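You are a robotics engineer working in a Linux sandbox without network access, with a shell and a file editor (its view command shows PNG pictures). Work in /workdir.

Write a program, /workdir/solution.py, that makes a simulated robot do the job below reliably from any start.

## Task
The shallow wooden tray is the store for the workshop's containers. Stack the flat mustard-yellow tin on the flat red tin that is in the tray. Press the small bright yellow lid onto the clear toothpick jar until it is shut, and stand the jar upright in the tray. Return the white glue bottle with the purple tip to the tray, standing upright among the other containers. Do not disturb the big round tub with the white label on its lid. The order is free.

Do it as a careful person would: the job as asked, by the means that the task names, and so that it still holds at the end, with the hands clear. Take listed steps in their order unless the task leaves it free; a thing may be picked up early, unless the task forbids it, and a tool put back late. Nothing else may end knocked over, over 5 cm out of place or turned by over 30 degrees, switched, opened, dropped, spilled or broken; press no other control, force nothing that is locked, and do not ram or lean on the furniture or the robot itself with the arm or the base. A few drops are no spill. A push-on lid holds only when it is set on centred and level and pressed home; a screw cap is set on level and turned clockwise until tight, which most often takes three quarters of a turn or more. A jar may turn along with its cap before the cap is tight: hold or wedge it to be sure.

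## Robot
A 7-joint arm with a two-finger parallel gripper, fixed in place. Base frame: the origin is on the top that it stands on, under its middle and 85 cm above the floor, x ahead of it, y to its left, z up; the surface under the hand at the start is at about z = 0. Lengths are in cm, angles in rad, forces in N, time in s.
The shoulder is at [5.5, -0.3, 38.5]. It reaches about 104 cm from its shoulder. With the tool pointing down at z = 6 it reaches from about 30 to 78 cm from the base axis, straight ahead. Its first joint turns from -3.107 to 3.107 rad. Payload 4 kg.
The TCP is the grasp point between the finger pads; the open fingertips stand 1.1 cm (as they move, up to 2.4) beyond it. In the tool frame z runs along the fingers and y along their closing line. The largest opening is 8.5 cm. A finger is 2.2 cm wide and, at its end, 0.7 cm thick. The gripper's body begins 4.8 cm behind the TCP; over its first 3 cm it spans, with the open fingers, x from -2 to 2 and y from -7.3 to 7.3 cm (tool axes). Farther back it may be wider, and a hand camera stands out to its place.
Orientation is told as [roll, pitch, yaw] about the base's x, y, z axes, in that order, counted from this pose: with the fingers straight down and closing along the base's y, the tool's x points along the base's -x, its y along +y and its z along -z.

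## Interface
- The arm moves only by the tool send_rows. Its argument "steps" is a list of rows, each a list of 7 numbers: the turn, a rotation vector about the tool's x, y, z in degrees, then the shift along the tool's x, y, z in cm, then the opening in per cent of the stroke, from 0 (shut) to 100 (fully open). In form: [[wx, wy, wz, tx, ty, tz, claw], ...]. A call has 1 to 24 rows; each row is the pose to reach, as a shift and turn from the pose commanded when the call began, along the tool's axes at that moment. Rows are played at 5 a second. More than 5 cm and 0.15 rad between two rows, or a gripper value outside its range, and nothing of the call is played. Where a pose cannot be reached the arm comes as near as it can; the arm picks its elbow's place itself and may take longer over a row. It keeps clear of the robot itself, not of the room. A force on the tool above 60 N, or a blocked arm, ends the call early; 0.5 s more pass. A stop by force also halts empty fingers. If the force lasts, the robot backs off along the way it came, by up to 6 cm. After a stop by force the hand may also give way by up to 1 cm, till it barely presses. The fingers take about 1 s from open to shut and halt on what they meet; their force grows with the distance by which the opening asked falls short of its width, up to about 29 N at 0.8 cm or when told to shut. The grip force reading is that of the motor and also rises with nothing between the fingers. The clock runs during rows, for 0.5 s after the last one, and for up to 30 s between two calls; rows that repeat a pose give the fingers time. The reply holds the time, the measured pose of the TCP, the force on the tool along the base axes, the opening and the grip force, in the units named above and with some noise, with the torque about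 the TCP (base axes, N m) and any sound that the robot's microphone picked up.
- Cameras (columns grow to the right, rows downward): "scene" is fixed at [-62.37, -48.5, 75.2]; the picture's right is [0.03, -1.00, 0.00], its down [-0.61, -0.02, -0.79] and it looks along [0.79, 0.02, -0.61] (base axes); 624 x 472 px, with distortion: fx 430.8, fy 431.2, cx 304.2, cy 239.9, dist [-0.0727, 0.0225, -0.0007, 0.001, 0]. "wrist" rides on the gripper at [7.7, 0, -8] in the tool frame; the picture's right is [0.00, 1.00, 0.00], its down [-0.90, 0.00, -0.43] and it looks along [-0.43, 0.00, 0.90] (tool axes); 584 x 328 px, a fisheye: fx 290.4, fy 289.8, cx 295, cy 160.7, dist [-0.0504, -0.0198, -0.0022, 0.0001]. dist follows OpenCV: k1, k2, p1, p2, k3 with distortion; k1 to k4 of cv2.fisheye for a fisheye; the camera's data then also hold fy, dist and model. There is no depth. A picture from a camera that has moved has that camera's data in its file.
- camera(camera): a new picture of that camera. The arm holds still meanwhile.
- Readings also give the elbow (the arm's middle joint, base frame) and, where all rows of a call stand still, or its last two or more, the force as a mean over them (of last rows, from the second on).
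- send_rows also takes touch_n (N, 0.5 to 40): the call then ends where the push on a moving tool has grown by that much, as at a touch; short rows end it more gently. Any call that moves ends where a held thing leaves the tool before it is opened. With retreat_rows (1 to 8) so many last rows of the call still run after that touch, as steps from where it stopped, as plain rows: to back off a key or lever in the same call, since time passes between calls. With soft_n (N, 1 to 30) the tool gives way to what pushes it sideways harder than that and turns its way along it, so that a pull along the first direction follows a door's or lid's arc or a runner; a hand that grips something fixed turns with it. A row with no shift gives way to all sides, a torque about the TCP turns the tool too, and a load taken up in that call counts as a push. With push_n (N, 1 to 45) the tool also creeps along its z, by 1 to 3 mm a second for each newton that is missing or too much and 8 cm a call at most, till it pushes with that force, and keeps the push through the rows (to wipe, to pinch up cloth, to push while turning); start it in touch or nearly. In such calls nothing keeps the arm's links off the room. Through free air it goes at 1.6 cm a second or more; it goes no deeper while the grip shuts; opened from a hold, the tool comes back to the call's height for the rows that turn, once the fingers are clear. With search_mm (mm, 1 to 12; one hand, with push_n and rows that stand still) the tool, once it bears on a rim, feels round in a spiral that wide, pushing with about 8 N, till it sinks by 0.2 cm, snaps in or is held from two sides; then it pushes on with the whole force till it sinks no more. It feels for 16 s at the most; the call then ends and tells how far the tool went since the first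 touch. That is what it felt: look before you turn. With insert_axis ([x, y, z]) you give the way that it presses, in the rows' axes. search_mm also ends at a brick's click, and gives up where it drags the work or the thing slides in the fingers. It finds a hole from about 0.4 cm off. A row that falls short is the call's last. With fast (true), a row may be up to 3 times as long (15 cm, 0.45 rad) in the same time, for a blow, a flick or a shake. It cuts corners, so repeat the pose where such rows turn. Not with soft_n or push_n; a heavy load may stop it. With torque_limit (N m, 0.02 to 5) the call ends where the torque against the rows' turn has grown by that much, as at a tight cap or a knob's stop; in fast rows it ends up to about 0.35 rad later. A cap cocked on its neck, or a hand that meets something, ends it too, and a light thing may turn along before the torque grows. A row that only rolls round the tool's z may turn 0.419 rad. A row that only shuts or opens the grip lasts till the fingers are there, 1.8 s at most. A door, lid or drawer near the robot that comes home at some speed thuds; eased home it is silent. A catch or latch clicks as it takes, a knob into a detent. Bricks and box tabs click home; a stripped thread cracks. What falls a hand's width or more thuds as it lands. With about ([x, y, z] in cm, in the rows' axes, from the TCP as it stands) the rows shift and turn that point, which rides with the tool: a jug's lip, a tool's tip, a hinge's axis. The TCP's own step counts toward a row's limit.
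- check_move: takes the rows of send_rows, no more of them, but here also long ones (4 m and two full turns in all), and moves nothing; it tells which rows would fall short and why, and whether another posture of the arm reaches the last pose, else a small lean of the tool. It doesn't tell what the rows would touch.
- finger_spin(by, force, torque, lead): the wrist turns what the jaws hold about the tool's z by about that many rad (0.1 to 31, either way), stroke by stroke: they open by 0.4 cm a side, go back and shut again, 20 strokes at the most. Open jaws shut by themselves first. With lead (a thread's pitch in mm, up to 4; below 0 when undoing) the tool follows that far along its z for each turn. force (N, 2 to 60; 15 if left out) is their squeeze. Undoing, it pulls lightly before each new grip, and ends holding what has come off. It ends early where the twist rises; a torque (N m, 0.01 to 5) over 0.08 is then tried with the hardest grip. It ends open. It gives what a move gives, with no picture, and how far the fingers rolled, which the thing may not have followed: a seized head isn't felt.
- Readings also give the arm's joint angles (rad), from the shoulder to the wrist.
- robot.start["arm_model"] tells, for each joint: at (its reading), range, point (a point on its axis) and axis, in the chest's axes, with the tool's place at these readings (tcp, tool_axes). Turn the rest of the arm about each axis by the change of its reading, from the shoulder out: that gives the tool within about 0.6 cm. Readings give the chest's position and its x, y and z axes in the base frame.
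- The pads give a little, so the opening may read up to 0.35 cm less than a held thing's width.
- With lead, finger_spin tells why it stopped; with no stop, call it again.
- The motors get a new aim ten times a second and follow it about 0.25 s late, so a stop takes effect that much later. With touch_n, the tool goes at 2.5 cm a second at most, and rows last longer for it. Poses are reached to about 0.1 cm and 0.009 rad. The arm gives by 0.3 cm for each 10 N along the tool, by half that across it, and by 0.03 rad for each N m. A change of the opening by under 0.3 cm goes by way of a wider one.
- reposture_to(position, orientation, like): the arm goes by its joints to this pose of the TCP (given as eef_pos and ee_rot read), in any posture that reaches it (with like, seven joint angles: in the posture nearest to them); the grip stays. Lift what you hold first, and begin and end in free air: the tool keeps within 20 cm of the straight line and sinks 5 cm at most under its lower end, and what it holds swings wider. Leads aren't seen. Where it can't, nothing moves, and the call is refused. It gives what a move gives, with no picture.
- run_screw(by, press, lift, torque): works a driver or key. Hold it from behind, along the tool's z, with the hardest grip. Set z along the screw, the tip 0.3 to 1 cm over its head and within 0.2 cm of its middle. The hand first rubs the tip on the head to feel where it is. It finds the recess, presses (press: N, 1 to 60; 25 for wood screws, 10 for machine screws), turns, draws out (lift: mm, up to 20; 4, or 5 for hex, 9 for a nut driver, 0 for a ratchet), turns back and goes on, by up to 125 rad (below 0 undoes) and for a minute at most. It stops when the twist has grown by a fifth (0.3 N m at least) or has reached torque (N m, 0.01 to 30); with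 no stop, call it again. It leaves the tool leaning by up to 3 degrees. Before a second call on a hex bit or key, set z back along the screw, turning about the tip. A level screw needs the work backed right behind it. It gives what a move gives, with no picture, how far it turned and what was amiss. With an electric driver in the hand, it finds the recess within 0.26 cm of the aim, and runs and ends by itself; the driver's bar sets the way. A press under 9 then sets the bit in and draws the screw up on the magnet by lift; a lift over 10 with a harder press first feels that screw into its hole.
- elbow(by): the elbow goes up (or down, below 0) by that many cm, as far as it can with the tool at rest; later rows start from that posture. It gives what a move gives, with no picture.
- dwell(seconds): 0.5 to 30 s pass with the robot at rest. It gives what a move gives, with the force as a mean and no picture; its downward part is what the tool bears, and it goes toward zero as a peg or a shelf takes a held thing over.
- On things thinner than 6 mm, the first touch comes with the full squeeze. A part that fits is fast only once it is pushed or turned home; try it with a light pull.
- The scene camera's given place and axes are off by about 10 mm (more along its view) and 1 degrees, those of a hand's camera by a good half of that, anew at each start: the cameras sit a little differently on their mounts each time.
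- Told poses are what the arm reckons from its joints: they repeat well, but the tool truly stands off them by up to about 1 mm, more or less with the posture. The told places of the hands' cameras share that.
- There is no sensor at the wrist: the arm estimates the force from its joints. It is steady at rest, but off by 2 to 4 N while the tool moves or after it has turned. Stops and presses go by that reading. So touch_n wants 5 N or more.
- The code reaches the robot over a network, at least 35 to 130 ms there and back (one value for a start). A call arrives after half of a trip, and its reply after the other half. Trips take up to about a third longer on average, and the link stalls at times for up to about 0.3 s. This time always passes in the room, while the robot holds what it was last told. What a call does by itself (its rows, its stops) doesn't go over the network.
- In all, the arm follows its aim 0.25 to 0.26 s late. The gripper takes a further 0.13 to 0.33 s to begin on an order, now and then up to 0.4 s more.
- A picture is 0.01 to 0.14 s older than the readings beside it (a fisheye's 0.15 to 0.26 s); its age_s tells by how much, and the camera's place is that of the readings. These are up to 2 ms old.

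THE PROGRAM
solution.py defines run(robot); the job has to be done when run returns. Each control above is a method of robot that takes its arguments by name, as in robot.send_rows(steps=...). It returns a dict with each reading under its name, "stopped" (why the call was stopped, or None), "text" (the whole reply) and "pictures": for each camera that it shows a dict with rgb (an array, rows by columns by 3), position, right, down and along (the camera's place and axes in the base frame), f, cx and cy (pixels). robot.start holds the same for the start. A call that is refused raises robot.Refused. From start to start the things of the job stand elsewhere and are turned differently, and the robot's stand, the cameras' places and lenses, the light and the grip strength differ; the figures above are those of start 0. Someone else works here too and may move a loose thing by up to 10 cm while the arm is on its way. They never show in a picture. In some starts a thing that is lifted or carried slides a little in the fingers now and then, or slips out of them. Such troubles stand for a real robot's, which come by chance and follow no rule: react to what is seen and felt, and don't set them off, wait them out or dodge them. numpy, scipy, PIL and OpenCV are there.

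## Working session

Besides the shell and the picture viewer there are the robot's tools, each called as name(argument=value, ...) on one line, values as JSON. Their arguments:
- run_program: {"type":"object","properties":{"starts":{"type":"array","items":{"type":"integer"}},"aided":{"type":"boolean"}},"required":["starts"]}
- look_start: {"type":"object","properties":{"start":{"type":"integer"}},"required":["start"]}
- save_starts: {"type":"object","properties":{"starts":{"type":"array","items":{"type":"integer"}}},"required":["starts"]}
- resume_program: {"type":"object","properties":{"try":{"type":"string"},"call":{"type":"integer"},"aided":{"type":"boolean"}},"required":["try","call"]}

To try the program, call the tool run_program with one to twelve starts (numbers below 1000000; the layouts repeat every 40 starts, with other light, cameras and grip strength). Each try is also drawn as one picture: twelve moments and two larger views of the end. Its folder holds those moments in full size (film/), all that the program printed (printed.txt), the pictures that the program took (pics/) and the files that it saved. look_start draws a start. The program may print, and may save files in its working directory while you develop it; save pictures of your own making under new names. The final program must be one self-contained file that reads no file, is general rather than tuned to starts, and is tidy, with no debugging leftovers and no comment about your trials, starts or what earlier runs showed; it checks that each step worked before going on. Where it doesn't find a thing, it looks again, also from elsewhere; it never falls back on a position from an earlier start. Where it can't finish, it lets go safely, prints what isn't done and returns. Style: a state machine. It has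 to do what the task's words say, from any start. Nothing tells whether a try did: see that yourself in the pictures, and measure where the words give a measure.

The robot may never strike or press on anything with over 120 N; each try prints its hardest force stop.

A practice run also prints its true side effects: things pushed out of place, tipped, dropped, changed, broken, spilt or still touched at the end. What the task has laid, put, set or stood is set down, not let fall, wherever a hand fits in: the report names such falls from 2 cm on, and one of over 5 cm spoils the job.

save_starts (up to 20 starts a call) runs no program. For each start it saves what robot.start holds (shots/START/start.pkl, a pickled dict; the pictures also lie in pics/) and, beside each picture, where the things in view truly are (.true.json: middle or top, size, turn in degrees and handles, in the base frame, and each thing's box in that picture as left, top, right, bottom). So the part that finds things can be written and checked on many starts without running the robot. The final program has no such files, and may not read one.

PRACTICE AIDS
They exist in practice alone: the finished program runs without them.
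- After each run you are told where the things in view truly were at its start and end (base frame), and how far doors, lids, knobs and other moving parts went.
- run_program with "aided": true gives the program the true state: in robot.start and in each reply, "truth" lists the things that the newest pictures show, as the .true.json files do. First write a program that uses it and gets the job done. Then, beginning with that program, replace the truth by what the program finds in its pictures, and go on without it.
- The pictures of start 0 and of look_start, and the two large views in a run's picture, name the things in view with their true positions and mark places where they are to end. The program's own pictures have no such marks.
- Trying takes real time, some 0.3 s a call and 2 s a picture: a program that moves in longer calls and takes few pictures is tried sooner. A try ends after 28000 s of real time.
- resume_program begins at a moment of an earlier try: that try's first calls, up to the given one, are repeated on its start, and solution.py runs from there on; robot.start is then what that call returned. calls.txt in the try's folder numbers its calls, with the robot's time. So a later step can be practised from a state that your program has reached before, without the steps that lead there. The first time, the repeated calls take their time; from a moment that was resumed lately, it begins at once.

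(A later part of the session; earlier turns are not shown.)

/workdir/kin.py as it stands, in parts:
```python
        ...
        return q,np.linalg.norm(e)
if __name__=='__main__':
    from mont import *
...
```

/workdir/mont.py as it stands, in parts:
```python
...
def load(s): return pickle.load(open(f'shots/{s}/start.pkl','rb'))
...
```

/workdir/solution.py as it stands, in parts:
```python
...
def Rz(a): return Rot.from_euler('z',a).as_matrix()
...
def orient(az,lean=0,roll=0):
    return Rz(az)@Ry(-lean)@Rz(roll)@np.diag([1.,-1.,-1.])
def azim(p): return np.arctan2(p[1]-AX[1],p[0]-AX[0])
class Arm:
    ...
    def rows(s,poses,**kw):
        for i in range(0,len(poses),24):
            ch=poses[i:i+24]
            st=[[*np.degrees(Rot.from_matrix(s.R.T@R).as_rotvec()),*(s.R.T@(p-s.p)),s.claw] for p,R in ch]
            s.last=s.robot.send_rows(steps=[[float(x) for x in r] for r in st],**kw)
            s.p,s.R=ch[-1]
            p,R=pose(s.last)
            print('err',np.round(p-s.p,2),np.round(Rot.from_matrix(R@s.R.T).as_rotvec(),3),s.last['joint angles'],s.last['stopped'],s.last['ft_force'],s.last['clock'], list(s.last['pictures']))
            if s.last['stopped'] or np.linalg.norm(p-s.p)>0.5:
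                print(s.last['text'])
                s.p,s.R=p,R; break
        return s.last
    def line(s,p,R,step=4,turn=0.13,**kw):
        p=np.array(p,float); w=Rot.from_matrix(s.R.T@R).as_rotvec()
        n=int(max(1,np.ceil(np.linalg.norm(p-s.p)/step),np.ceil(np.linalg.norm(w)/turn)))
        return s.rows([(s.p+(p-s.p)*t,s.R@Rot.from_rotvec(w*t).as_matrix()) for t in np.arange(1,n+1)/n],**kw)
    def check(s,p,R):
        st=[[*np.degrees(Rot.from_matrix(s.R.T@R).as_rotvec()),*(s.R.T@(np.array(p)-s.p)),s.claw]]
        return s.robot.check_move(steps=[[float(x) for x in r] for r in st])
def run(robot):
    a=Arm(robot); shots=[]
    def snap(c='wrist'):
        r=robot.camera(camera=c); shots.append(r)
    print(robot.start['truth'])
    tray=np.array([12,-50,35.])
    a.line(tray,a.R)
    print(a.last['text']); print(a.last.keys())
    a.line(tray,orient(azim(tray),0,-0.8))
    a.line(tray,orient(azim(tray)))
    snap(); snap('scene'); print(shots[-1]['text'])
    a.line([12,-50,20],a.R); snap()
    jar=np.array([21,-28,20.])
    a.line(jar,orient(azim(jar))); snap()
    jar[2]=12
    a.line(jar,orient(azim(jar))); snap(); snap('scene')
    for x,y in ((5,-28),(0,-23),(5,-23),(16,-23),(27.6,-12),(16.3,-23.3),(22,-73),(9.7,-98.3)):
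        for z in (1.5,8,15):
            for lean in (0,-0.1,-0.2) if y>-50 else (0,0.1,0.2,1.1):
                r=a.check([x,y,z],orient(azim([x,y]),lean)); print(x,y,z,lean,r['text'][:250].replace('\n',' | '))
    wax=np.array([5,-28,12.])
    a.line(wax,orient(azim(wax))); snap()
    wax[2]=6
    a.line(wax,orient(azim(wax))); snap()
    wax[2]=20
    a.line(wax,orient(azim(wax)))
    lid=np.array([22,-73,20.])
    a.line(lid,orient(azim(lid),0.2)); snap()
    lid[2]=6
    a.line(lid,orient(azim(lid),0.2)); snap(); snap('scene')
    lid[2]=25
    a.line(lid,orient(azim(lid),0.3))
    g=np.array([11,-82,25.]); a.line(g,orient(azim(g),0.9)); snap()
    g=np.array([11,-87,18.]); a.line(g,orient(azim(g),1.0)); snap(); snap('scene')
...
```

run_program(starts=[0], aided=true)

```text
start 0: the program ran to its end; ended at 31 s after 106 calls; force stops 0; side effects: none; picture: runs/003_start0/film.png
truly, at the start (base frame, cm): wax tin middle [5.0, -28.0, 1.2], turned -90.0 degrees; toothpick jar middle [21.0, -28.0, 3.5], turned -90.0 degrees; parts tray top [12.0, -50.0, 0.4], turned -90.0 degrees; glue bottle middle [11.2, -94.8, 8.8], turned -56.0 degrees; wood filler tub middle [5.5, -47.5, 4.8], turned -90.0 degrees; stain tin lid middle [19.0, -45.5, 2.5], turned -90.0 degrees; lid middle [5.5, -47.5, 9.2], turned -90.0 degrees; parts tray middle [12.0, -50.0, 2.0], turned -90.0 degrees; wax tin lid middle [5.0, -28.0, 2.2], turned -90.0 degrees
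truly, at the end (base frame, cm): wax tin middle [5.0, -28.0, 1.2], turned -90.0 degrees; toothpick jar middle [21.0, -28.0, 3.5], turned -90.0 degrees; glue bottle middle [11.2, -94.8, 8.8], turned -56.0 degrees; wood filler tub middle [5.5, -47.5, 4.8], turned -90.0 degrees; toothpick jar lid middle [22.0, -73.0, 1.4], turned -90.0 degrees; parts tray middle [12.0, -50.0, 2.0], turned -90.0 degrees; lid middle [5.5, -47.5, 9.2], turned -90.0 degrees; stain tin lid middle [19.0, -45.5, 2.5], turned -90.0 degrees
t pose from here)
9.7 -98.3 1.5 0.2 would fall short: row 1 (row 1: joint 4 at its end (1 is at the shoulder); short by 21.2 cm and 0.157 rad; no clear posture reaches the last pose from here)
9.7 -98.3 1.5 1.1 would fall short: row 1 (row 1: joint 4 at its end (1 is at the shoulder); short by 1.0 cm and 0.017 rad; no clear posture reaches the last pose from here)
9.7 -98.3 8 0 would fall short: row 1 (row 1: joint 4 at its end (1 is at the shoulder); short by 25.5 cm and 0.175 rad; no clear posture reaches the last pose from here)
9.7 -98.3 8 0.1 would fall short: row 1 (row 1: joint 4 at its end (1 is at the shoulder); short by 23.3 cm and 0.157 rad; no clear posture reaches the last pose from here)
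9.7 -98.3 8 0.2 would fall short: row 1 (row 1: joint 4 at its end (1 is at the shoulder); short by 20.9 cm and 0.157 rad; no clear posture reaches the last pose from here)
9.7 -98.3 8 1.1 every row is in reach
9.7 -98.3 15 0 would fall short: row 1 (row 1: joint 4 at its end (1 is at the shoulder); short by 25.8 cm and 0.175 rad; no clear posture reaches the last pose from here)
9.7 -98.3 15 0.1 would fall short: row 1 (row 1: joint 4 at its end (1 is at the shoulder); short by 23.6 cm and 0.157 rad; no clear posture reaches the last pose from here)
9.7 -98.3 15 0.2 would fall short: row 1 (row 1: joint 4 at its end (1 is at the shoulder); short by 21.2 cm and 0.157 rad; no clear posture reaches the last pose from here)
9.7 -98.3 15 1.1 every row is in reach
err [ 0.    0.03 -0.04] [ 0.002 -0.003 -0.001] [-1.682, 0.574, -0.089, 2.398, 0.26, 0.176, -0.257] None [-0.1, -1.6, 2.3] 17.9 []
err [-0.02 -0.01  0.  ] [ 0.002 -0.     0.003] [-1.597, 0.78, 0.019, 2.409, 0.272, -0.049, -0.267] None [-0.8, -0.3, 1.0] 19.1 []
err [0.05 0.06 0.  ] [0.    0.002 0.001] [-1.847, 0.332, -0.293, 2.321, 0.197, 0.51, -0.209] None [-0.8, -0.5, 2.6] 20.7 []
err [ 0.08 -0.04 -0.01] [0.003 0.001 0.002] [-1.429, 1.14, -0.271, 0.646, 0.269, 1.18, -0.094] None [-0.2, -1.6, -0.2] 24.1 []
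err [0.08 0.05 0.04] [0.001 0.    0.002] [-1.435, 1.304, -0.262, 0.737, 0.307, 0.929, -0.126] None [-0.8, -0.4, 2.4] 25.8 []
err [0.02 0.08 0.06] [-0.     0.001  0.   ] [-1.457, 1.002, -0.295, 0.815, 0.293, 1.054, -0.129] None [-1.3, -1.5, 0.5] 27.5 []
err [0.   0.03 0.04] [ 0.005 -0.001 -0.002] [-1.513, 0.918, -0.002, 1.326, 0.41, 0.0, -0.41] None [-0.8, -1.7, -0.7] 29.3 []
err [ 0.14 -0.03 -0.02] [-0.002  0.001  0.006] [-1.45, 1.136, 0.136, 1.19, 0.335, -0.197, -0.433] None [-2.3, -1.6, -2.6] 30.8 []
```

```bash
cd /workdir && ls runs/003_start0 runs/003_start0/pics; cut -c1-260 runs/003_start0/printed.txt | head -110; head -12 runs/003_start0/calls.txt | cut -c1-200
```

```text
runs/003_start0:
calls.txt
film
film.png
pics
printed.txt
shots.pkl
solution.py

runs/003_start0/pics:
000_scene.json
000_scene.png
000_wrist.json
000_wrist.png
005_wrist.json
005_wrist.png
006_scene.json
006_scene.png
008_wrist.json
008_wrist.png
010_wrist.json
010_wrist.png
012_wrist.json
012_wrist.png
013_scene.json
013_scene.png
094_wrist.json
094_wrist.png
096_wrist.json
096_wrist.png
100_wrist.json
100_wrist.png
103_wrist.json
103_wrist.png
104_scene.json
104_scene.png
107_wrist.json
107_wrist.png
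109_wrist.json
109_wrist.png
110_scene.json
110_scene.png
[{'name': 'wax tin', 'centre': [5.0, -28.0, 1.2], 'size': [6.8, 6.8, 2.4], 'yaw': -90.0, 'tilt': 0, 'foot_top_z': [0.0, 2.4]}, {'name': 'toothpick jar', 'centre': [21.0, -28.0, 3.5], 'size': [4.0, 4.0, 7.0], 'yaw': -90.0, 'tilt': 0, 'foot_top_z': [0.0, 7.0]}, 
err [ 0.   -0.05 -0.09] [ 0.004 -0.002  0.   ] [-1.347, 0.506, 0.176, 1.372, -0.093, 1.272, -1.613] None [0.9, -0.3, 0.7] 1.6 []
clock: 1.6
eef_pos: [12.0, -50.05, 34.91]
ee_rot: [0.002, -0.002, -0.002]
ft_force: [0.9, -0.3, 0.7]
ft_torque: [-0.06, 0.16, 0.16]
gripper_width: 8.51
finger_force: 0.0
joint angles: [-1.347, 0.506, 0.176, 1.372, -0.093, 1.272, -1.613]
elbow: [10.0, -20.11, 75.19]
joints allow a turn about the tool's z of: [2.094, -5.585]
chest position: [0.0, 0.01, 38.5]
chest axes: [[1.0, 0.0, 0.0], [0.0, 1.0, 0.0], [0.0, 0.0, 1.0]]
dict_keys(['stopped', 'text', 'clock', 'eef_pos', 'ee_rot', 'ft_force', 'ft_torque', 'gripper_width', 'finger_force', 'joint angles', 'elbow', "joints allow a turn about the tool's z of", 'chest position', 'chest axes', 'truth', 'pictures'])
err [-0.05 -0.03 -0.01] [0.001 0.004 0.002] [-1.473, 0.508, -0.031, 1.365, 0.019, 1.271, -0.81] None [-1.0, -0.2, 1.1] 3.5 []
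err [-0.04 -0.05  0.02] [-0.    -0.     0.001] [-1.592, 0.52, -0.227, 1.36, 0.119, 1.276, -0.091] None [-0.5, -0.5, 1.9] 5.5 []
taken
err [ 0.02  0.02 -0.02] [ 0.002  0.    -0.002] [-1.576, 0.693, -0.199, 1.588, 0.166, 0.878, -0.138] None [-1.7, -1.5, 1.0] 7.1 []
err [-0.02  0.03 -0.01] [-0.004  0.003 -0.002] [-1.321, 0.393, -0.309, 2.211, 0.229, 0.565, -0.241] None [-0.8, -0.9, 0.1] 8.9 []
err [-0.04  0.02 -0.01] [ 0.004  0.002 -0.005] [-1.204, 0.607, -0.162, 2.274, 0.332, 0.286, -0.333] None [-1.3, -0.6, 1.9] 10.0 []
5 -28 1.5 0 every row is in reach
5 -28 1.5 -0.1 every row is in reach
5 -28 1.5 -0.2 every row is in reach
5 -28 8 0 every row is in reach
5 -28 8 -0.1 every row is in reach
5 -28 8 -0.2 every row is in reach
5 -28 15 0 every row is in reach
5 -28 15 -0.1 every row is in reach
5 -28 15 -0.2 every row is in reach
0 -23 1.5 0 every row is in reach
0 -23 1.5 -0.1 every row is in reach
0 -23 1.5 -0.2 every row is in reach
0 -23 8 0 every row is in reach
0 -23 8 -0.1 every row is in reach
0 -23 8 -0.2 every row is in reach
0 -23 15 0 every row is in reach
0 -23 15 -0.1 every row is in reach
0 -23 15 -0.2 every row is in reach
5 -23 1.5 0 every row is in reach
5 -23 1.5 -0.1 every row is in reach
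5 -23 1.5 -0.2 every row is in reach
5 -23 8 0 every row is in reach
5 -23 8 -0.1 every row is in reach
5 -23 8 -0.2 every row is in reach
5 -23 15 0 every row is in reach
5 -23 15 -0.1 every row is in reach
5 -23 15 -0.2 every row is in reach
16 -23 1.5 0 every row is in reach
16 -23 1.5 -0.1 every row is in reach
16 -23 1.5 -0.2 every row is in reach
16 -23 8 0 every row is in reach
16 -23 8 -0.1 every row is in reach
16 -23 8 -0.2 every row is in reach
16 -23 15 0 every row is in reach
16 -23 15 -0.1 every row is in reach
16 -23 15 -0.2 every row is in reach
27.6 -12 1.5 0 every row is in reach
27.6 -12 1.5 -0.1 every row is in reach
27.6 -12 1.5 -0.2 every row is in reach
27.6 -12 8 0 every row is in reach
27.6 -12 8 -0.1 every row is in reach
27.6 -12 8 -0.2 every row is in reach
27.6 -12 15 0 every row is in reach
27.6 -12 15 -0.1 every row is in reach
27.6 -12 15 -0.2 every row is in reach
16.3 -23.3 1.5 0 every row is in reach
16.3 -23.3 1.5 -0.1 every row is in reach
16.3 -23.3 1.5 -0.2 every row is in reach
16.3 -23.3 8 0 every row is in reach
16.3 -23.3 8 -0.1 every row is in reach
16.3 -23.3 8 -0.2 every row is in reach
16.3 -23.3 15 0 every row is in reach
16.3 -23.3 15 -0.1 every row is in reach
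16.3 -23.3 15 -0.2 every row is in reach
22 -73 1.5 0 would fall short: row 1 (row 1: joint 4 at its end (1 is at the shoulder); short by 1.3 cm and 0.017 rad; no clear posture reaches the last pose from here; it does with the tool turned by [-0.262, -0.052, 0.0] rad about the base axes)
22 -73 1.5 0.1 every row is in reach
22 -73 1.5 0.2 every row is in reach
22 -73 1.5 1.1 every row is in reach
22 -73 8 0 would fall short: row 1 (row 1: joint 4 at its end (1 is at the shoulder); short by 1.1 cm and 0.0 rad; no clear posture reaches the last pose from here; it does with the tool turned by [-0.262, -0.052, 0.0] rad about the base axes)
22 -73 8 0.1 every row is in reach
22 -73 8 0.2 every row is in reach
22 -73 8 1.1 every row is in reach
22 -73 15 0 would fall short: row 1 (row 1: joint 4 at its end (1 is at the shoulder); short by 1.4 cm and 0.017 rad; no clear posture reaches the last pose from here; it does with the tool turned by [-0.262, -0.052, 0.0] rad about the base axes)
22 -73 15 0.1 every row is in reach
22 -73 15 0.2 every row is in reach
22 -73 15 1.1 every row is in reach
9.7 -98.3 1.5 0 would fall short: row 1 (row 1: joint 4 at its end (1 is at the shoulder); short by 25.7 cm and 0.175 rad; no clear posture reaches the last pose from here)
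9.7 -98.3 1.5 0.1 would fall short: row 1 (row 1: joint 4 at its end (1 is at the shoulder); short by 23.5 cm and 0.157 rad; no clear posture reaches the last pose from here)
9.7 -98.3 1.5 0.2 would fall short: row 1 (row 1: joint 4 at its end (1 is at the shoulder); short by 21.2 cm and 0.157 rad; no clear posture reaches the last pose from here)
9.7 -98.3 1.5 1.1 would fall short: row 1 (row 1: joint 4 at its end (1 is at the shoulder); short by 1.0 cm and 0.017 rad; no clear posture reaches the last pose from here)
9.7 -98.3 8 0 would fall short: row 1 (row 1: joint 4 at its end (1 is at the shoulder); short by 25.5 cm and 0.175 rad; no clear posture reaches the last pose from here)
9.7 -98.3 8 0.1 would fall short: row 1 (row 1: joint 4 at its end (1 is at the shoulder); short by 23.3 cm and 0.157 rad; no clear posture reaches the last pose from here)
9.7 -98.3 8 0.2 would fall short: row 1 (row 1: joint 4 at its end (1 is at the shoulder); short by 20.9 cm and 0.157 rad; no clear posture reaches the last pose from here)
9.7 -98.3 8 1.1 every row is in reach
9.7 -98.3 15 0 would fall short: row 1 (row 1: joint 4 at its end (1 is at the shoulder); short by 25.8 cm and 0.175 rad; no clear posture reaches the last pose from here)
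9.7 -98.3 15 0.1 would fall short: row 1 (row 1: joint 4 at its end (1 is at the shoulder); short by 23.6 cm and 0.157 rad; no clear posture reaches the last pose from here)
9.7 -98.3 15 0.2 would fall short: row 1 (row 1: joint 4 at its end (1 is at the shoulder); short by 21.2 cm and 0.157 rad; no clear posture reaches the last pose from here)
9.7 -98.3 15 1.1 every row is in reach
err [ 0.    0.03 -0.04] [ 0.002 -0.003 -0.001] [-1.682, 0.574, -0.089, 2.398, 0.26, 0.176, -0.257] None [-0.1, -1.6, 2.3] 17.9 []
err [-0.02 -0.01  0.  ] [ 0.002 -0.     0.003] [-1.597, 0.78, 0.019, 2.409, 0.272, -0.049, -0.267] None [-0.8, -0.3, 1.0] 19.1 []
err [0.05 0.06 0.  ] [0.    0.002 0.001] [-1.847, 0.332, -0.293, 2.321, 0.197, 0.51, -0.209] None [-0.8, -0.5, 2.6] 20.7 []
err [ 0.08 -0.04 -0.01] [0.003 0.001 0.002] [-1.429, 1.14, -0.271, 0.646, 0.269, 1.18, -0.094] None [-0.2, -1.6, -0.2] 24.1 []
err [0.08 0.05 0.04] [0.001 0.    0.002] [-1.435, 1.304, -0.262, 0.737, 0.307, 0.929, -0.126] None [-0.8, -0.4, 2.4] 25.8 []
err [0.02 0.08 0.06] [-0.     0.001  0.   ] [-1.457, 1.002, -0.295, 0.815, 0.293, 1.054, -0.129] None [-1.3, -1.5, 0.5] 27.5 []
err [0.   0.03 0.04] [ 0.005 -0.001 -0.002] [-1.513, 0.918, -0.002, 1.326, 0.41, 0.0, -0.41] None [-0.8, -1.7, -0.7] 29.3 []
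err [ 0.14 -0.03 -0.02] [-0.002  0.001  0.006] [-1.45, 1.136, 0.136, 1.19, 0.335, -0.197, -0.433] None [-2.3, -1.6, -2.6] 30.8 []
1 1.6 s send_rows
2 3.5 s send_rows
3 5.5 s send_rows
4 5.6 s camera
5 5.7 s camera
6 7.1 s send_rows
7 7.2 s camera
8 8.9 s send_rows
9 9.0 s camera
10 10.0 s send_rows
11 10.1 s camera
12 10.2 s camera
```

```bash
cd /workdir && cat > sheet.py <<'EOF'
import sys,glob,cv2,numpy as np,os
def sheet(files,out,cols=3,scale=1.0):
    ims=[]
    for f in files:
        im=cv2.imread(f); 
        if scale!=1: im=cv2.resize(im,None,fx=scale,fy=scale,interpolation=cv2.INTER_AREA if scale<1 else cv2.INTER_CUBIC)
        cv2.putText(im,os.path.basename(f)[:-4],(5,18),0,0.6,(0,0,255),2); ims.append(im)
    H=max(i.shape[0] for i in ims); W=max(i.shape[1] for i in ims)
    ims=[np.pad(i,((0,H-i.shape[0]),(0,W-i.shape[1]),(0,0))) for i in ims]
    while len(ims)%cols: ims.append(np.zeros_like(ims[0]))
    cv2.imwrite(out,np.vstack([np.hstack(ims[i:i+cols]) for i in range(0,len(ims),cols)]))
if __name__=='__main__':
    sheet(sys.argv[3:],'v/sheet.png',int(sys.argv[1]),float(sys.argv[2]))
EOF
python3 sheet.py 3 1 runs/003_start0/pics/*_wrist.png
```

```text
(no output)
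```

View /workdir/v/sheet.png

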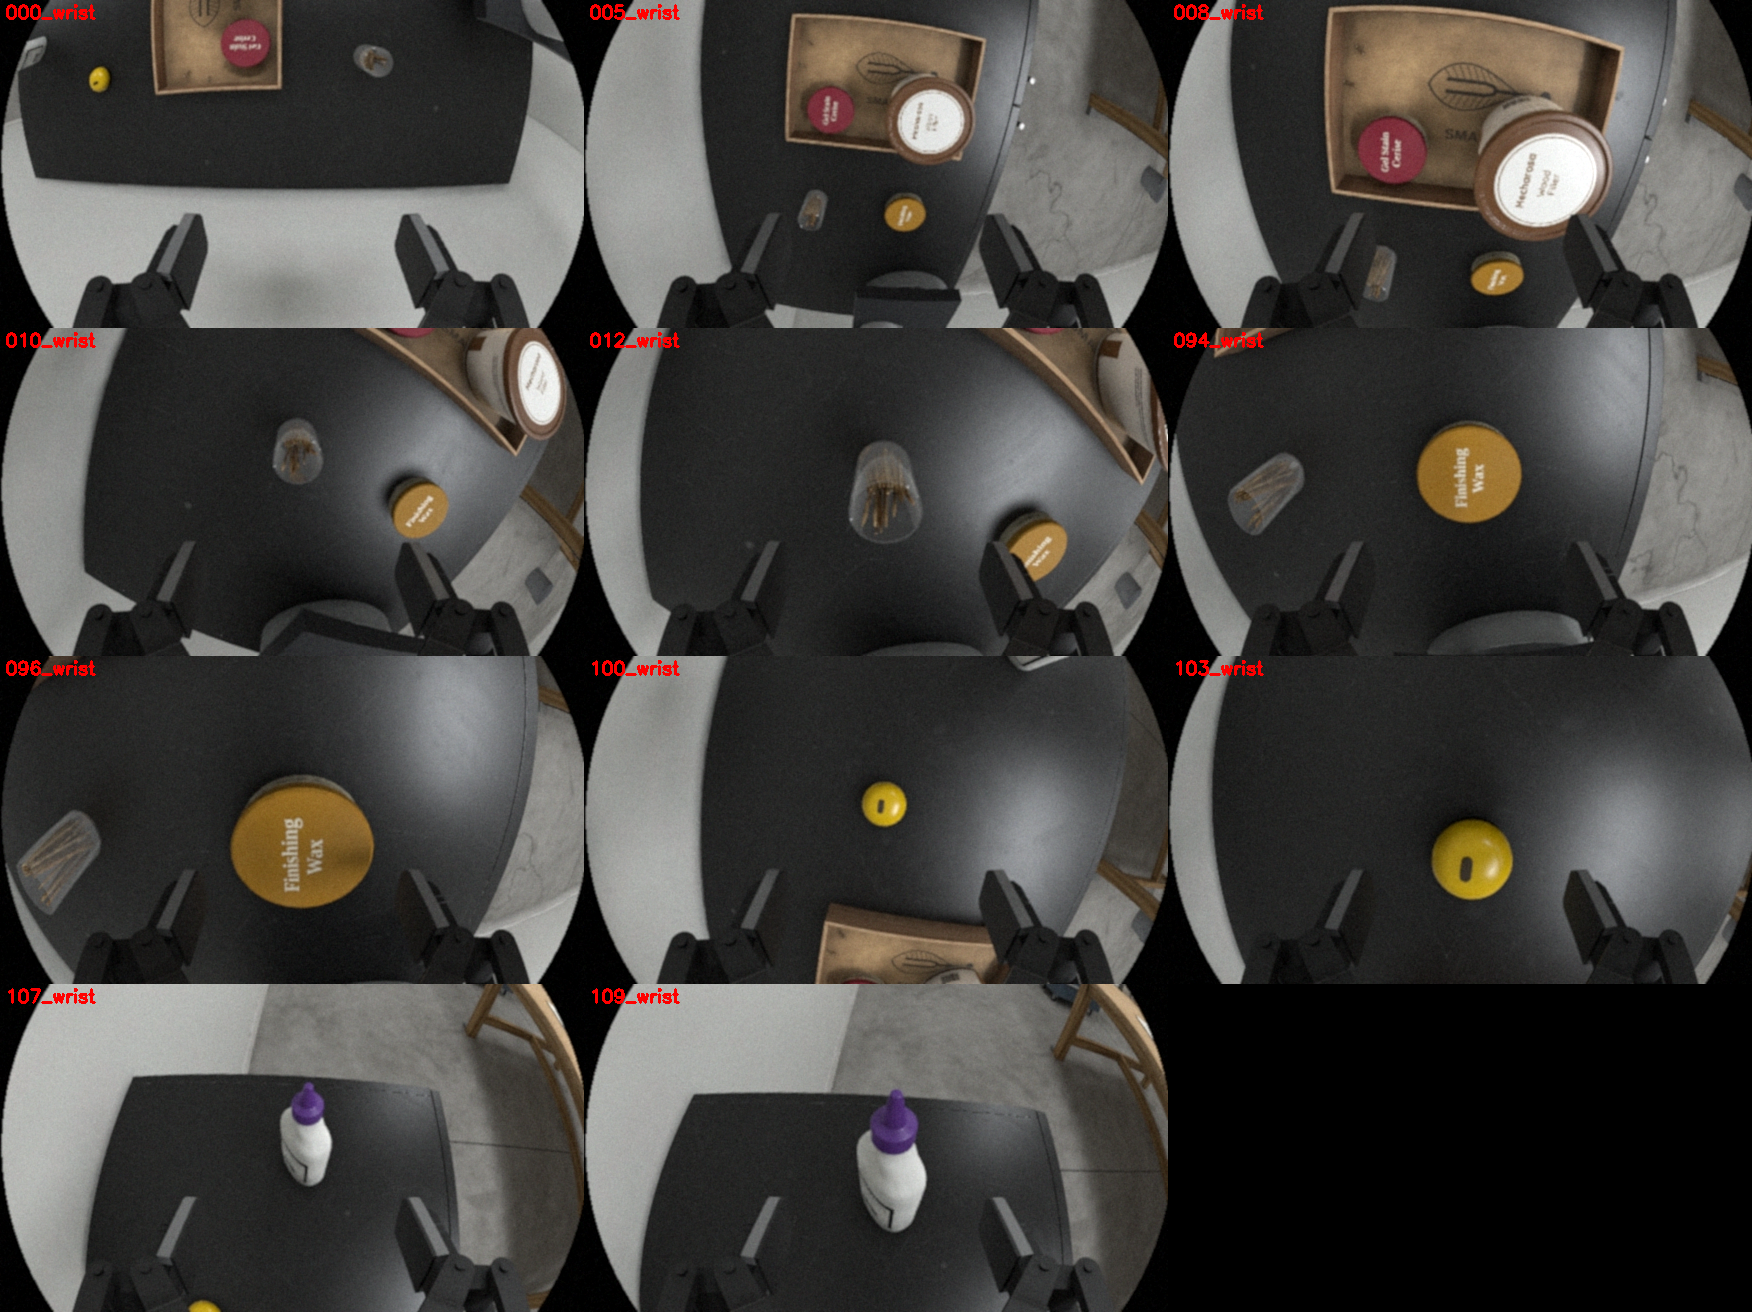

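```bash
cd /workdir && python3 - <<'EOF'
s=open('solution.py').read()
base=s[:s.index('def run(robot):')]
base=base.replace("""            print('err',np.round(p-s.p,2),np.round(Rot.from_matrix(R@s.R.T).as_rotvec(),3),s.last['joint angles'],s.last['stopped'],s.last['ft_force'],s.last['clock'], list(s.last['pictures']))""",
"""            print('at',np.round(p,2),'err',np.round(p-s.p,2),s.last['stopped'],'F',s.last['ft_force'],'w',s.last['gripper_width'],s.last['finger_force'],'t',s.last['clock'],{k:v for k,v in s.last.items() if 'sound' in k or 'hear' in k})""")
base=base.replace("""    def check(s,p,R):""","""    def grip(s,w,n=2):
        s.claw=float(np.clip(w/8.5*100,0,100)); return s.rows([(s.p,s.R)]*n)
    def check(s,p,R):""")
open('base0.py','w').write(base)
open('solution.py','w').write(base+'''
def run(robot):
    a=Arm(robot); shots=[]
    def snap(c='wrist'):
        r=robot.camera(camera=c); shots.append(r)
    tray=np.array([12,-50,35.])
    a.line(tray,a.R)
    a.line(tray,orient(azim(tray),0,-0.8))
    a.line(tray,orient(azim(tray)))
    # bottle at (12.3,-87.9) in start 2, lid at (17,-73)
    g=np.array([10,-72,25.]); a.line(g,orient(azim(g),1.0)); snap()
    g=np.array([12,-78,12.]); a.line(g,orient(azim(g),1.3)); snap()
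    g=np.array([12.3,-82,11.]); a.line(g,orient(azim(g),1.45)); snap()
    g=np.array([12,-78,15.]); a.line(g,orient(azim(g),1.0,0))
    g=np.array([5,-78,12.]); a.line(g,orient(azim(g),0.9,0))
    g=np.array([5,-70,12.]); a.line(g,orient(azim(g),0.9,0))
    g=np.array([12,-73,12.]); a.line(g,orient(0.0-0.3,0.9,0)); snap()
    g=np.array([11,-73,3.5]); a.line(g,orient(0.0-0.3,1.1,0)); snap(); snap('scene')
    g=np.array([11,-73,13]); a.line(g,orient(0.0-0.3,1.1,0))
    g=np.array([6,-60,25.]); a.line(g,orient(azim(g),0.2,0))
    g=np.array([6,-40,25.]); a.line(g,orient(azim(g),0,0))
    g=np.array([11,-28,12.]); a.line(g,orient(azim(g),0,1.3)); snap()
    g=np.array([11,-28,8.]); a.line(g,orient(0,0.7,0)); snap()
    g=np.array([10,-28,6.]); a.line(g,orient(0,1.0,0)); snap(); snap('scene')
    pickle.dump(shots,open('shots.pkl','wb'))
''')
EOF
```

```text
(no output)
```

run_program(starts=[2], aided=true)

```text
start 2: the program ran to its end; ended at 31 s after 27 calls; force stops 0; side effects: none; picture: runs/004_start2/film.png
truly, at the start (base frame, cm): wax tin middle [0.0, -28.0, 1.2], turned -90.0 degrees; stain tin middle [14.0, -45.5, 1.6], turned -90.0 degrees; toothpick jar middle [16.0, -28.0, 3.5], turned -90.0 degrees; parts tray top [7.0, -50.0, 0.4], turned -90.0 degrees; glue bottle middle [12.3, -87.9, 8.8], turned 147.0 degrees; wood filler tub middle [0.5, -47.5, 4.8], turned -90.0 degrees; lid middle [0.5, -47.5, 9.2], turned -90.0 degrees; stain tin lid middle [14.0, -45.5, 2.5], turned -90.0 degrees; parts tray middle [7.0, -50.0, 2.0], turned -90.0 degrees; toothpick jar lid middle [17.0, -73.0, 1.4], turned -90.0 degrees; wax tin lid middle [0.0, -28.0, 2.2], turned -90.0 degrees
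truly, at the end (base frame, cm): wax tin middle [0.0, -28.0, 1.2], turned -90.0 degrees; stain tin middle [14.0, -45.5, 1.6], turned -90.0 degrees; toothpick jar middle [16.0, -28.0, 3.5], turned -90.0 degrees; parts tray top [7.0, -50.0, 0.4], turned -90.0 degrees; glue bottle middle [12.3, -87.9, 8.8], turned 147.0 degrees; wood filler tub middle [0.5, -47.5, 4.8], turned -90.0 degrees; toothpick middle [14.7, -28.3, 3.5], turned 147.0 degrees; toothpick middle [15.1, -28.9, 3.5], turned -90.0 degrees; toothpick middle [15.2, -27.9, 3.6], turned -105.0 degrees; toothpick middle [15.4, -28.6, 3.6], turned 20.0 degrees; toothpick middle [15.3, -28.9, 3.6], turned 36.0 degrees; toothpick middle [15.5, -27.2, 3.6], turned 114.0 degrees; toothpick middle [15.6, -26.7, 3.6], turned 5.0 degrees; toothpick middle [15.7, -28.0, 3.4], turned 130.0 degrees; toothpick middle [15.7, -29.4, 3.5], turned 52.0 degrees; toothpick middle [15.9, -28.7, 3.5], turned -90.0 degrees
at [ 12.01 -49.94  35.  ] err [0.01 0.06 0.  ] None F [1.1, 1.1, -0.4] w 8.52 0.1 t 1.3 {}
at [ 11.99 -49.94  34.98] err [-0.01  0.06 -0.02] None F [1.4, 0.1, -0.7] w 8.52 0.1 t 3.3 {}
at [ 11.96 -49.97  34.99] err [-0.04  0.03 -0.01] None F [0.6, 0.7, -0.4] w 8.52 0.1 t 5.3 {}
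at [ 10.04 -71.98  24.98] err [ 0.04  0.02 -0.02] None F [2.7, 0.6, 1.7] w 8.52 0.1 t 7.9 {}
at [ 11.98 -77.99  11.95] err [-0.02  0.01 -0.05] None F [2.9, 2.5, 1.9] w 8.52 0.0 t 9.5 {}
at [ 12.32 -81.94  10.99] err [ 0.02  0.06 -0.01] None F [0.5, 2.7, 3.0] w 8.52 0.1 t 10.6 {}
at [ 12.02 -77.9   14.88] err [ 0.02  0.1  -0.12] None F [2.4, 0.5, 2.0] w 8.52 0.1 t 12.1 {}
at [  5.07 -77.91  11.95] err [ 0.07  0.09 -0.05] None F [2.3, 0.2, 2.8] w 8.52 0.1 t 13.1 {}
at [  5.03 -69.97  12.02] err [0.03 0.03 0.02] None F [0.3, 2.7, 2.7] w 8.52 0.1 t 14.1 {}
at [ 12.02 -72.95  11.99] err [ 0.02  0.05 -0.01] None F [0.8, 0.9, 4.0] w 8.52 0.0 t 17.3 {}
at [ 11.09 -72.96   3.46] err [ 0.09  0.04 -0.04] None F [1.7, 3.1, 3.2] w 8.52 0.0 t 18.6 {}
at [ 11.03 -72.92  13.02] err [0.03 0.08 0.02] None F [0.9, 1.7, 2.0] w 8.52 0.1 t 20.1 {}
at [  6.04 -59.99  25.01] err [0.04 0.01 0.01] None F [3.0, -0.7, 1.5] w 8.52 0.2 t 23.4 {}
at [  6.   -39.92  25.03] err [0.   0.08 0.03] None F [1.2, 1.2, -0.8] w 8.52 0.2 t 25.0 {}
at [ 11.04 -27.92  12.  ] err [0.04 0.08 0.  ] None F [1.5, 0.4, 1.1] w 8.52 0.0 t 28.0 {}
at [ 11.01 -27.97   8.08] err [0.01 0.03 0.08] None F [1.4, 1.0, 2.9] w 8.52 0.1 t 29.9 {}
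at [ 10.01 -27.98   6.03] err [0.01 0.02 0.03] None F [1.4, 0.7, 2.5] w 8.52 0.0 t 31.2 {}
```

```bash
cd /workdir && cat > geo.py <<'EOF'
import numpy as np, cv2
class Cam:
    def __init__(s,pic):
        s.rgb=pic['rgb']; s.o=np.array(pic['position'],float)
        R=np.array([pic['right'],pic['down'],pic['along']],float).T
        u,_,v=np.linalg.svd(R); s.R=u@v
        s.f=np.array([pic['f'],pic.get('fy',pic['f'])]); s.c=np.array([pic['cx'],pic['cy']]); s.k=np.array(pic['dist'],float); s.fish=pic['model']=='fisheye'
    def proj(s,P):
        Q=(np.atleast_2d(P)-s.o)@s.R; k=s.k
        if s.fish:
            r=np.hypot(Q[:,0],Q[:,1])+1e-12; t=np.arctan2(r,Q[:,2]); t2=t*t
            d=t*(1+t2*(k[0]+t2*(k[1]+t2*(k[2]+t2*k[3]))))
            return Q[:,:2]*(d/r)[:,None]*s.f+s.c
        x,y=Q[:,0]/Q[:,2],Q[:,1]/Q[:,2]; r2=x*x+y*y; g=1+r2*(k[0]+r2*(k[1]+r2*k[4]))
        return np.c_[x*g+2*k[2]*x*y+k[3]*(r2+2*x*x),y*g+k[2]*(r2+2*y*y)+2*k[3]*x*y]*s.f+s.c
    def rays(s,uv):
        uv=np.atleast_2d(uv).astype(float); K=np.array([[s.f[0],0,s.c[0]],[0,s.f[1],s.c[1]],[0,0,1]])
        xy=(cv2.fisheye.undistortPoints if s.fish else cv2.undistortPoints)(uv[:,None],K,s.k)[:,0]
        d=np.c_[xy,np.ones(len(xy))]@s.R.T
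        return d/np.linalg.norm(d,axis=1)[:,None]
    def on(s,uv,z):
        d=s.rays(uv); return s.o+d*((z-s.o[2])/d[:,2])[:,None]
def elev(cam,c,half,z0,z1,res=0.025):
    """picture of the vertical plane through c that faces the camera"""
    n=np.array(c[:2])-cam.o[:2]; n/=np.linalg.norm(n); t=np.array([n[1],-n[0]])
    u,z=np.meshgrid(np.arange(-half,half,res),np.arange(z1,z0,-res))
    P=np.stack([c[0]+u*t[0],c[1]+u*t[1],z],-1).reshape(-1,3)
    uv=cam.proj(P).astype(np.float32).reshape(*u.shape,2)
    im=cv2.remap(cam.rgb[:,:,::-1],uv[...,0],uv[...,1],cv2.INTER_CUBIC)
    for zz in range(int(np.ceil(z0)),int(z1)+1):
        y=int((z1-zz)/res); cv2.line(im,(0,y),(14,y),(0,255,0),1); cv2.putText(im,str(zz),(16,y+4),0,0.4,(0,255,0))
    for uu in range(-int(half),int(half)+1):
        x=int((uu+half)/res); cv2.line(im,(x,0),(x,12),(0,255,0),1)
    return im
EOF
python3 - <<'EOF'
from geo import *
import pickle
S=pickle.load(open('runs/004_start2/shots.pkl','rb'))
C=[Cam(list(r['pictures'].values())[0]) for r in S]
print([np.round(c.o,1) for c in C])
ims=[elev(C[1],[12.3,-87.9],5,-2,20),elev(C[2],[12.3,-87.9],5,-2,20),np.vstack([elev(C[4],[17,-73],5,-3,8),elev(C[8],[16,-28],5,-2,9)])]
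h=min(i.shape[0] for i in ims)
cv2.imwrite('v/a.png',np.hstack([i[:h] for i in ims]))
EOF
python3 sheet.py 3 1 runs/004_start2/pics/0[0-9][1-9]_wrist.png runs/004_start2/pics/0[1-9]0_wrist.png
```

```text
[array([ 10. , -69.5,  35.8]), array([ 11.6, -72.4,  21.5]), array([ 11.8, -75.1,  19.6]), array([ 10.7, -72.6,  23. ]), array([  7.7, -72. ,  14. ]), array([-45.4, -20. ,  85.6]), array([ 18.8, -28.8,  20. ]), array([ 11.8, -28. ,  19.2]), array([  7.4, -28. ,  16.8]), array([-45.4, -20. ,  85.6])][ WARN:0@0.048] global loadsave.cpp:275 findDecoder imread_('runs/004_start2/pics/0[1-9]0_wrist.png'): can't open/read file: check file path/integrity
Traceback (most recent call last):
  File "/workdir/sheet.py", line 13, in <module>
    sheet(sys.argv[3:],'v/sheet.png',int(sys.argv[1]),float(sys.argv[2]))
    ~~~~~^^^^^^^^^^^^^^^^^^^^^^^^^^^^^^^^^^^^^^^^^^^^^^^^^^^^^^^^^^^^^^^^
  File "/workdir/sheet.py", line 8, in sheet
    H=max(i.shape[0] for i in ims); W=max(i.shape[1] for i in ims)
  File "/workdir/sheet.py", line 8, in <genexpr>
    H=max(i.shape[0] for i in ims); W=max(i.shape[1] for i in ims)
          ^^^^^^^
AttributeError: 'NoneType' object has no attribute 'shape'
```

View /workdir/v/a.png

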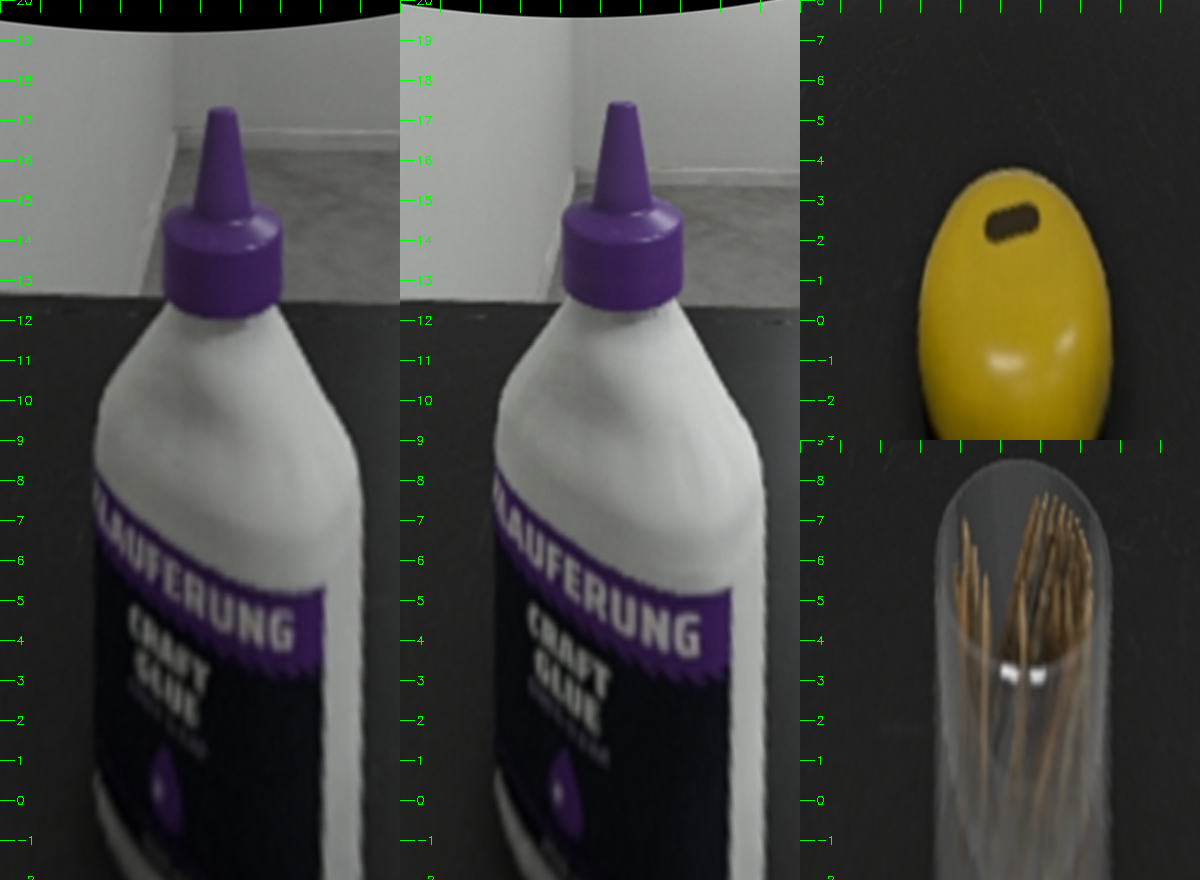

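```bash
cd /workdir && cat base0.py > solution.py && cat >> solution.py <<'EOF'
def tip(w): return 1.1+np.sqrt(5.715**2-(w/2-0.49)**2)-4.304
def run(robot):
    a=Arm(robot); shots=[]
    def snap(c='wrist',names=()):
        r=robot.camera(camera=c); shots.append(r)
        for t in r['truth']:
            if t['name'] in names: print('   truth',t)
    def go(p,R,**k): return a.line(np.array(p,float),R,**k)
    tray=np.array([7,-50,30.])
    go(tray,a.R); go(tray,orient(azim(tray),0,-0.8)); go(tray,orient(azim(tray)))
    wax=np.array([0,-28.]); red=np.array([14,-45.5]); lid=np.array([17,-73.]); jar=np.array([16,-28.]); glue=np.array([12.3,-87.9])
    R=orient(azim(wax))
    go([*wax,12],R); snap()
    go([*wax,0.5+tip(7.2)],R,step=2); a.grip(0,4); print(a.last['text']); snap()
    go([*wax,14],R,step=2); snap()
    print(robot.dwell(seconds=0.5)['text'])
    R=orient(-np.pi/2-0.35)
    go([*red,14],R); snap()
    go([*red,3.5+tip(7.2)+1],R,step=2); snap()
    go([*red,3.5+tip(7.2)-1],R,step=0.25,touch_n=6); snap()
    a.grip(8.5,3); go([*red,16],R,step=2); snap('wrist',('wax tin','wax tin lid','stain tin'))
    R=orient(azim(lid),0.1)
    go([*lid,16],R); a.grip(6.5); snap()
    z=0.3+tip(4.4)
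    off=-R[:,2][:2]*(z-1.1)/abs(R[2,2])
    go([*(lid+off),z],R,step=2); a.grip(0,4); snap()
    go([*(lid+off),16],R,step=2); snap('wrist',('toothpick jar lid',))
    Q=Rz(azim(jar)+1.5-azim(lid)); R=Q@R; off=(Q@[*off,0])[:2]
    go([*(jar+off),16],R); snap()
    go([*(jar+off),z+8],R,step=2); snap(); snap('scene',('toothpick jar lid','toothpick jar'))
    go([*(jar+off),z+4],R,step=0.25,touch_n=6); snap('wrist',('toothpick jar lid','toothpick jar')); snap('scene',('toothpick jar lid','toothpick jar'))
    for i in range(10):
        go(a.p-[0,0,0.15],R); print(a.last['text'][-200:] if 'sound' in a.last['text'] or 'click' in a.last['text'] else '')
        if a.last['ft_force'][2]>35 or a.last['stopped']: break
    snap('wrist',('toothpick jar lid','toothpick jar')); snap('scene',('toothpick jar lid','toothpick jar'))
    go(a.p+[0,0,4],R,step=1); snap('wrist',('toothpick jar lid','toothpick jar')); snap('scene',('toothpick jar lid','toothpick jar'))
    pickle.dump(shots,open('shots.pkl','wb'))
EOF
```

```text
(no output)
```

run_program(starts=[2], aided=true)

```text
start 2: the program ran to its end; ended at 56 s after 51 calls; force stops 0; side effects: pick jar/cap is still touched; picture: runs/005_start2/film.png
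truly, at the start (base frame, cm): wax tin middle [0.0, -28.0, 1.2], turned -90.0 degrees; stain tin middle [14.0, -45.5, 1.6], turned -90.0 degrees; toothpick jar middle [16.0, -28.0, 3.5], turned -90.0 degrees; parts tray top [7.0, -50.0, 0.4], turned -90.0 degrees; glue bottle middle [12.3, -87.9, 8.8], turned 147.0 degrees; wood filler tub middle [0.5, -47.5, 4.8], turned -90.0 degrees; lid middle [0.5, -47.5, 9.2], turned -90.0 degrees; stain tin lid middle [14.0, -45.5, 2.5], turned -90.0 degrees; parts tray middle [7.0, -50.0, 2.0], turned -90.0 degrees; toothpick jar lid middle [17.0, -73.0, 1.4], turned -90.0 degrees; wax tin lid middle [0.0, -28.0, 2.2], turned -90.0 degrees
truly, at the end (base frame, cm): wax tin middle [14.1, -45.6, 4.2], turned -98.0 degrees; stain tin middle [14.0, -45.5, 1.6], turned -90.0 degrees; toothpick jar middle [16.0, -28.0, 7.0], turned -86.0 degrees; glue bottle middle [12.3, -87.9, 8.8], turned 147.0 degrees; wood filler tub middle [0.5, -47.5, 4.8], turned -90.0 degrees; toothpick jar lid middle [16.1, -28.0, 11.0], turned 13.0 degrees; toothpick middle [17.3, -28.4, 7.0], turned -52.0 degrees; toothpick middle [17.0, -27.0, 7.0], turned -148.0 degrees; wax tin lid middle [14.1, -45.6, 5.1], turned -98.0 degrees; stain tin lid middle [14.0, -45.5, 2.5], turned -90.0 degrees; lid middle [0.5, -47.5, 9.2], turned -90.0 degrees; parts tray middle [7.0, -50.0, 2.0], turned -90.0 degrees; pickup spring middle [19.3, -51.7, 0.6], turned -18.0 degrees; pickup spring middle [18.2, -55.2, 0.6], turned -46.0 degrees
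clock: 50.6
eef_pos: [15.82, -28.13, 8.75]
ee_rot: [0.004, 0.098, -2.871]
ft_force: [-2.6, 0.0, 12.9]
ft_torque: [0.23, 0.19, -0.1]
gripper_width: 4.4
finger_force: 22.8
joint angles: [-1.534, 0.719, -0.262, 2.353, 0.689, 0.115, 0.92]
elbow: [6.4, -27.61, 70.31]
joints allow a turn about the tool's z of: [6.109, -2.793]
chest position: [0.0, 0.01, 38.48]
chest axes: [[1.0, 0.0, 0.0001], [0.0, 1.0, -0.0001], [-0.0001, 0.0001, 1.0]]

at [ 15.84 -28.08   8.55] err [ 0.02  0.05 -0.05] None F [-5.0, -0.2, 14.0] w 4.35 23.0 t 51.4 {}

at [ 15.79 -28.08   8.45] err [-0.03  0.05  0.  ] None F [-4.9, 0.2, 13.1] w 4.35 22.8 t 52.2 {}

at [ 15.83 -28.12   8.21] err [ 0.01  0.01 -0.09] None F [-5.0, 1.0, 11.7] w 4.35 22.6 t 53.0 {}

at [ 15.88 -28.15   8.17] err [ 0.06 -0.02  0.02] None F [-4.2, 0.4, 14.0] w 4.32 22.2 t 53.8 {}

   truth {'name': 'toothpick jar', 'centre': [15.9, -28.2, 3.5], 'size': [4.0, 4.0, 7.0], 'yaw': -87.0, 'tilt': 2, 'foot_top_z': [-0.1, 7.1]}
   truth {'name': 'toothpick jar lid', 'centre': [16.0, -28.1, 7.6], 'size': [4.4, 4.3, 2.7], 'yaw': 13.0, 'tilt': 2, 'foot_top_z': [6.1, 9.0]}
   truth {'name': 'toothpick jar', 'centre': [15.9, -28.2, 3.5], 'size': [4.0, 4.0, 7.0], 'yaw': -86.0, 'tilt': 2, 'foot_top_z': [-0.1, 7.1]}
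   truth {'name': 'toothpick jar lid', 'centre': [16.0, -28.1, 7.6], 'size': [4.4, 4.3, 2.7], 'yaw': 13.0, 'tilt': 2, 'foot_top_z': [6.1, 9.0]}
at [ 15.92 -27.97  11.63] err [ 0.1   0.16 -0.52] None F [-0.6, 1.3, -2.6] w 4.32 22.0 t 55.4 {}
clock: 55.4
eef_pos: [15.92, -27.97, 11.63]
ee_rot: [-0.004, 0.103, -2.864]
ft_force: [-0.6, 1.3, -2.6]
ft_torque: [-0.07, -0.01, 0.15]
gripper_width: 4.32
finger_force: 22.0
joint angles: [-1.656, 0.651, -0.424, 2.337, 0.641, 0.251, 0.963]
elbow: [3.2, -25.21, 72.1]
joints allow a turn about the tool's z of: [5.934, -2.793]
chest position: [0.0, 0.01, 38.48]
chest axes: [[1.0, 0.0, 0.0], [0.0, 1.0, 0.0], [0.0, 0.0, 1.0]]
   truth {'name': 'toothpick jar', 'centre': [16.0, -28.0, 7.0], 'size': [4.0, 4.0, 7.0], 'yaw': -86.0, 'tilt': 2, 'foot_top_z': [3.4, 10.6]}
   truth {'name': 'toothpick jar lid', 'centre': [16.1, -28.0, 11.1], 'size': [4.4, 4.3, 2.7], 'yaw': 13.0, 'tilt': 2, 'foot_top_z': [9.6, 12.5]}
   truth {'name': 'toothpick jar', 'centre': [16.0, -28.0, 7.0], 'size': [4.0, 4.0, 7.0], 'yaw': -86.0, 'tilt': 2, 'foot_top_z': [3.4, 10.6]}
   truth {'name': 'toothpick jar lid', 'centre': [16.1, -28.0, 11.0], 'size': [4.4, 4.3, 2.7], 'yaw': 13.0, 'tilt': 2, 'foot_top_z': [9.6, 12.5]}
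```

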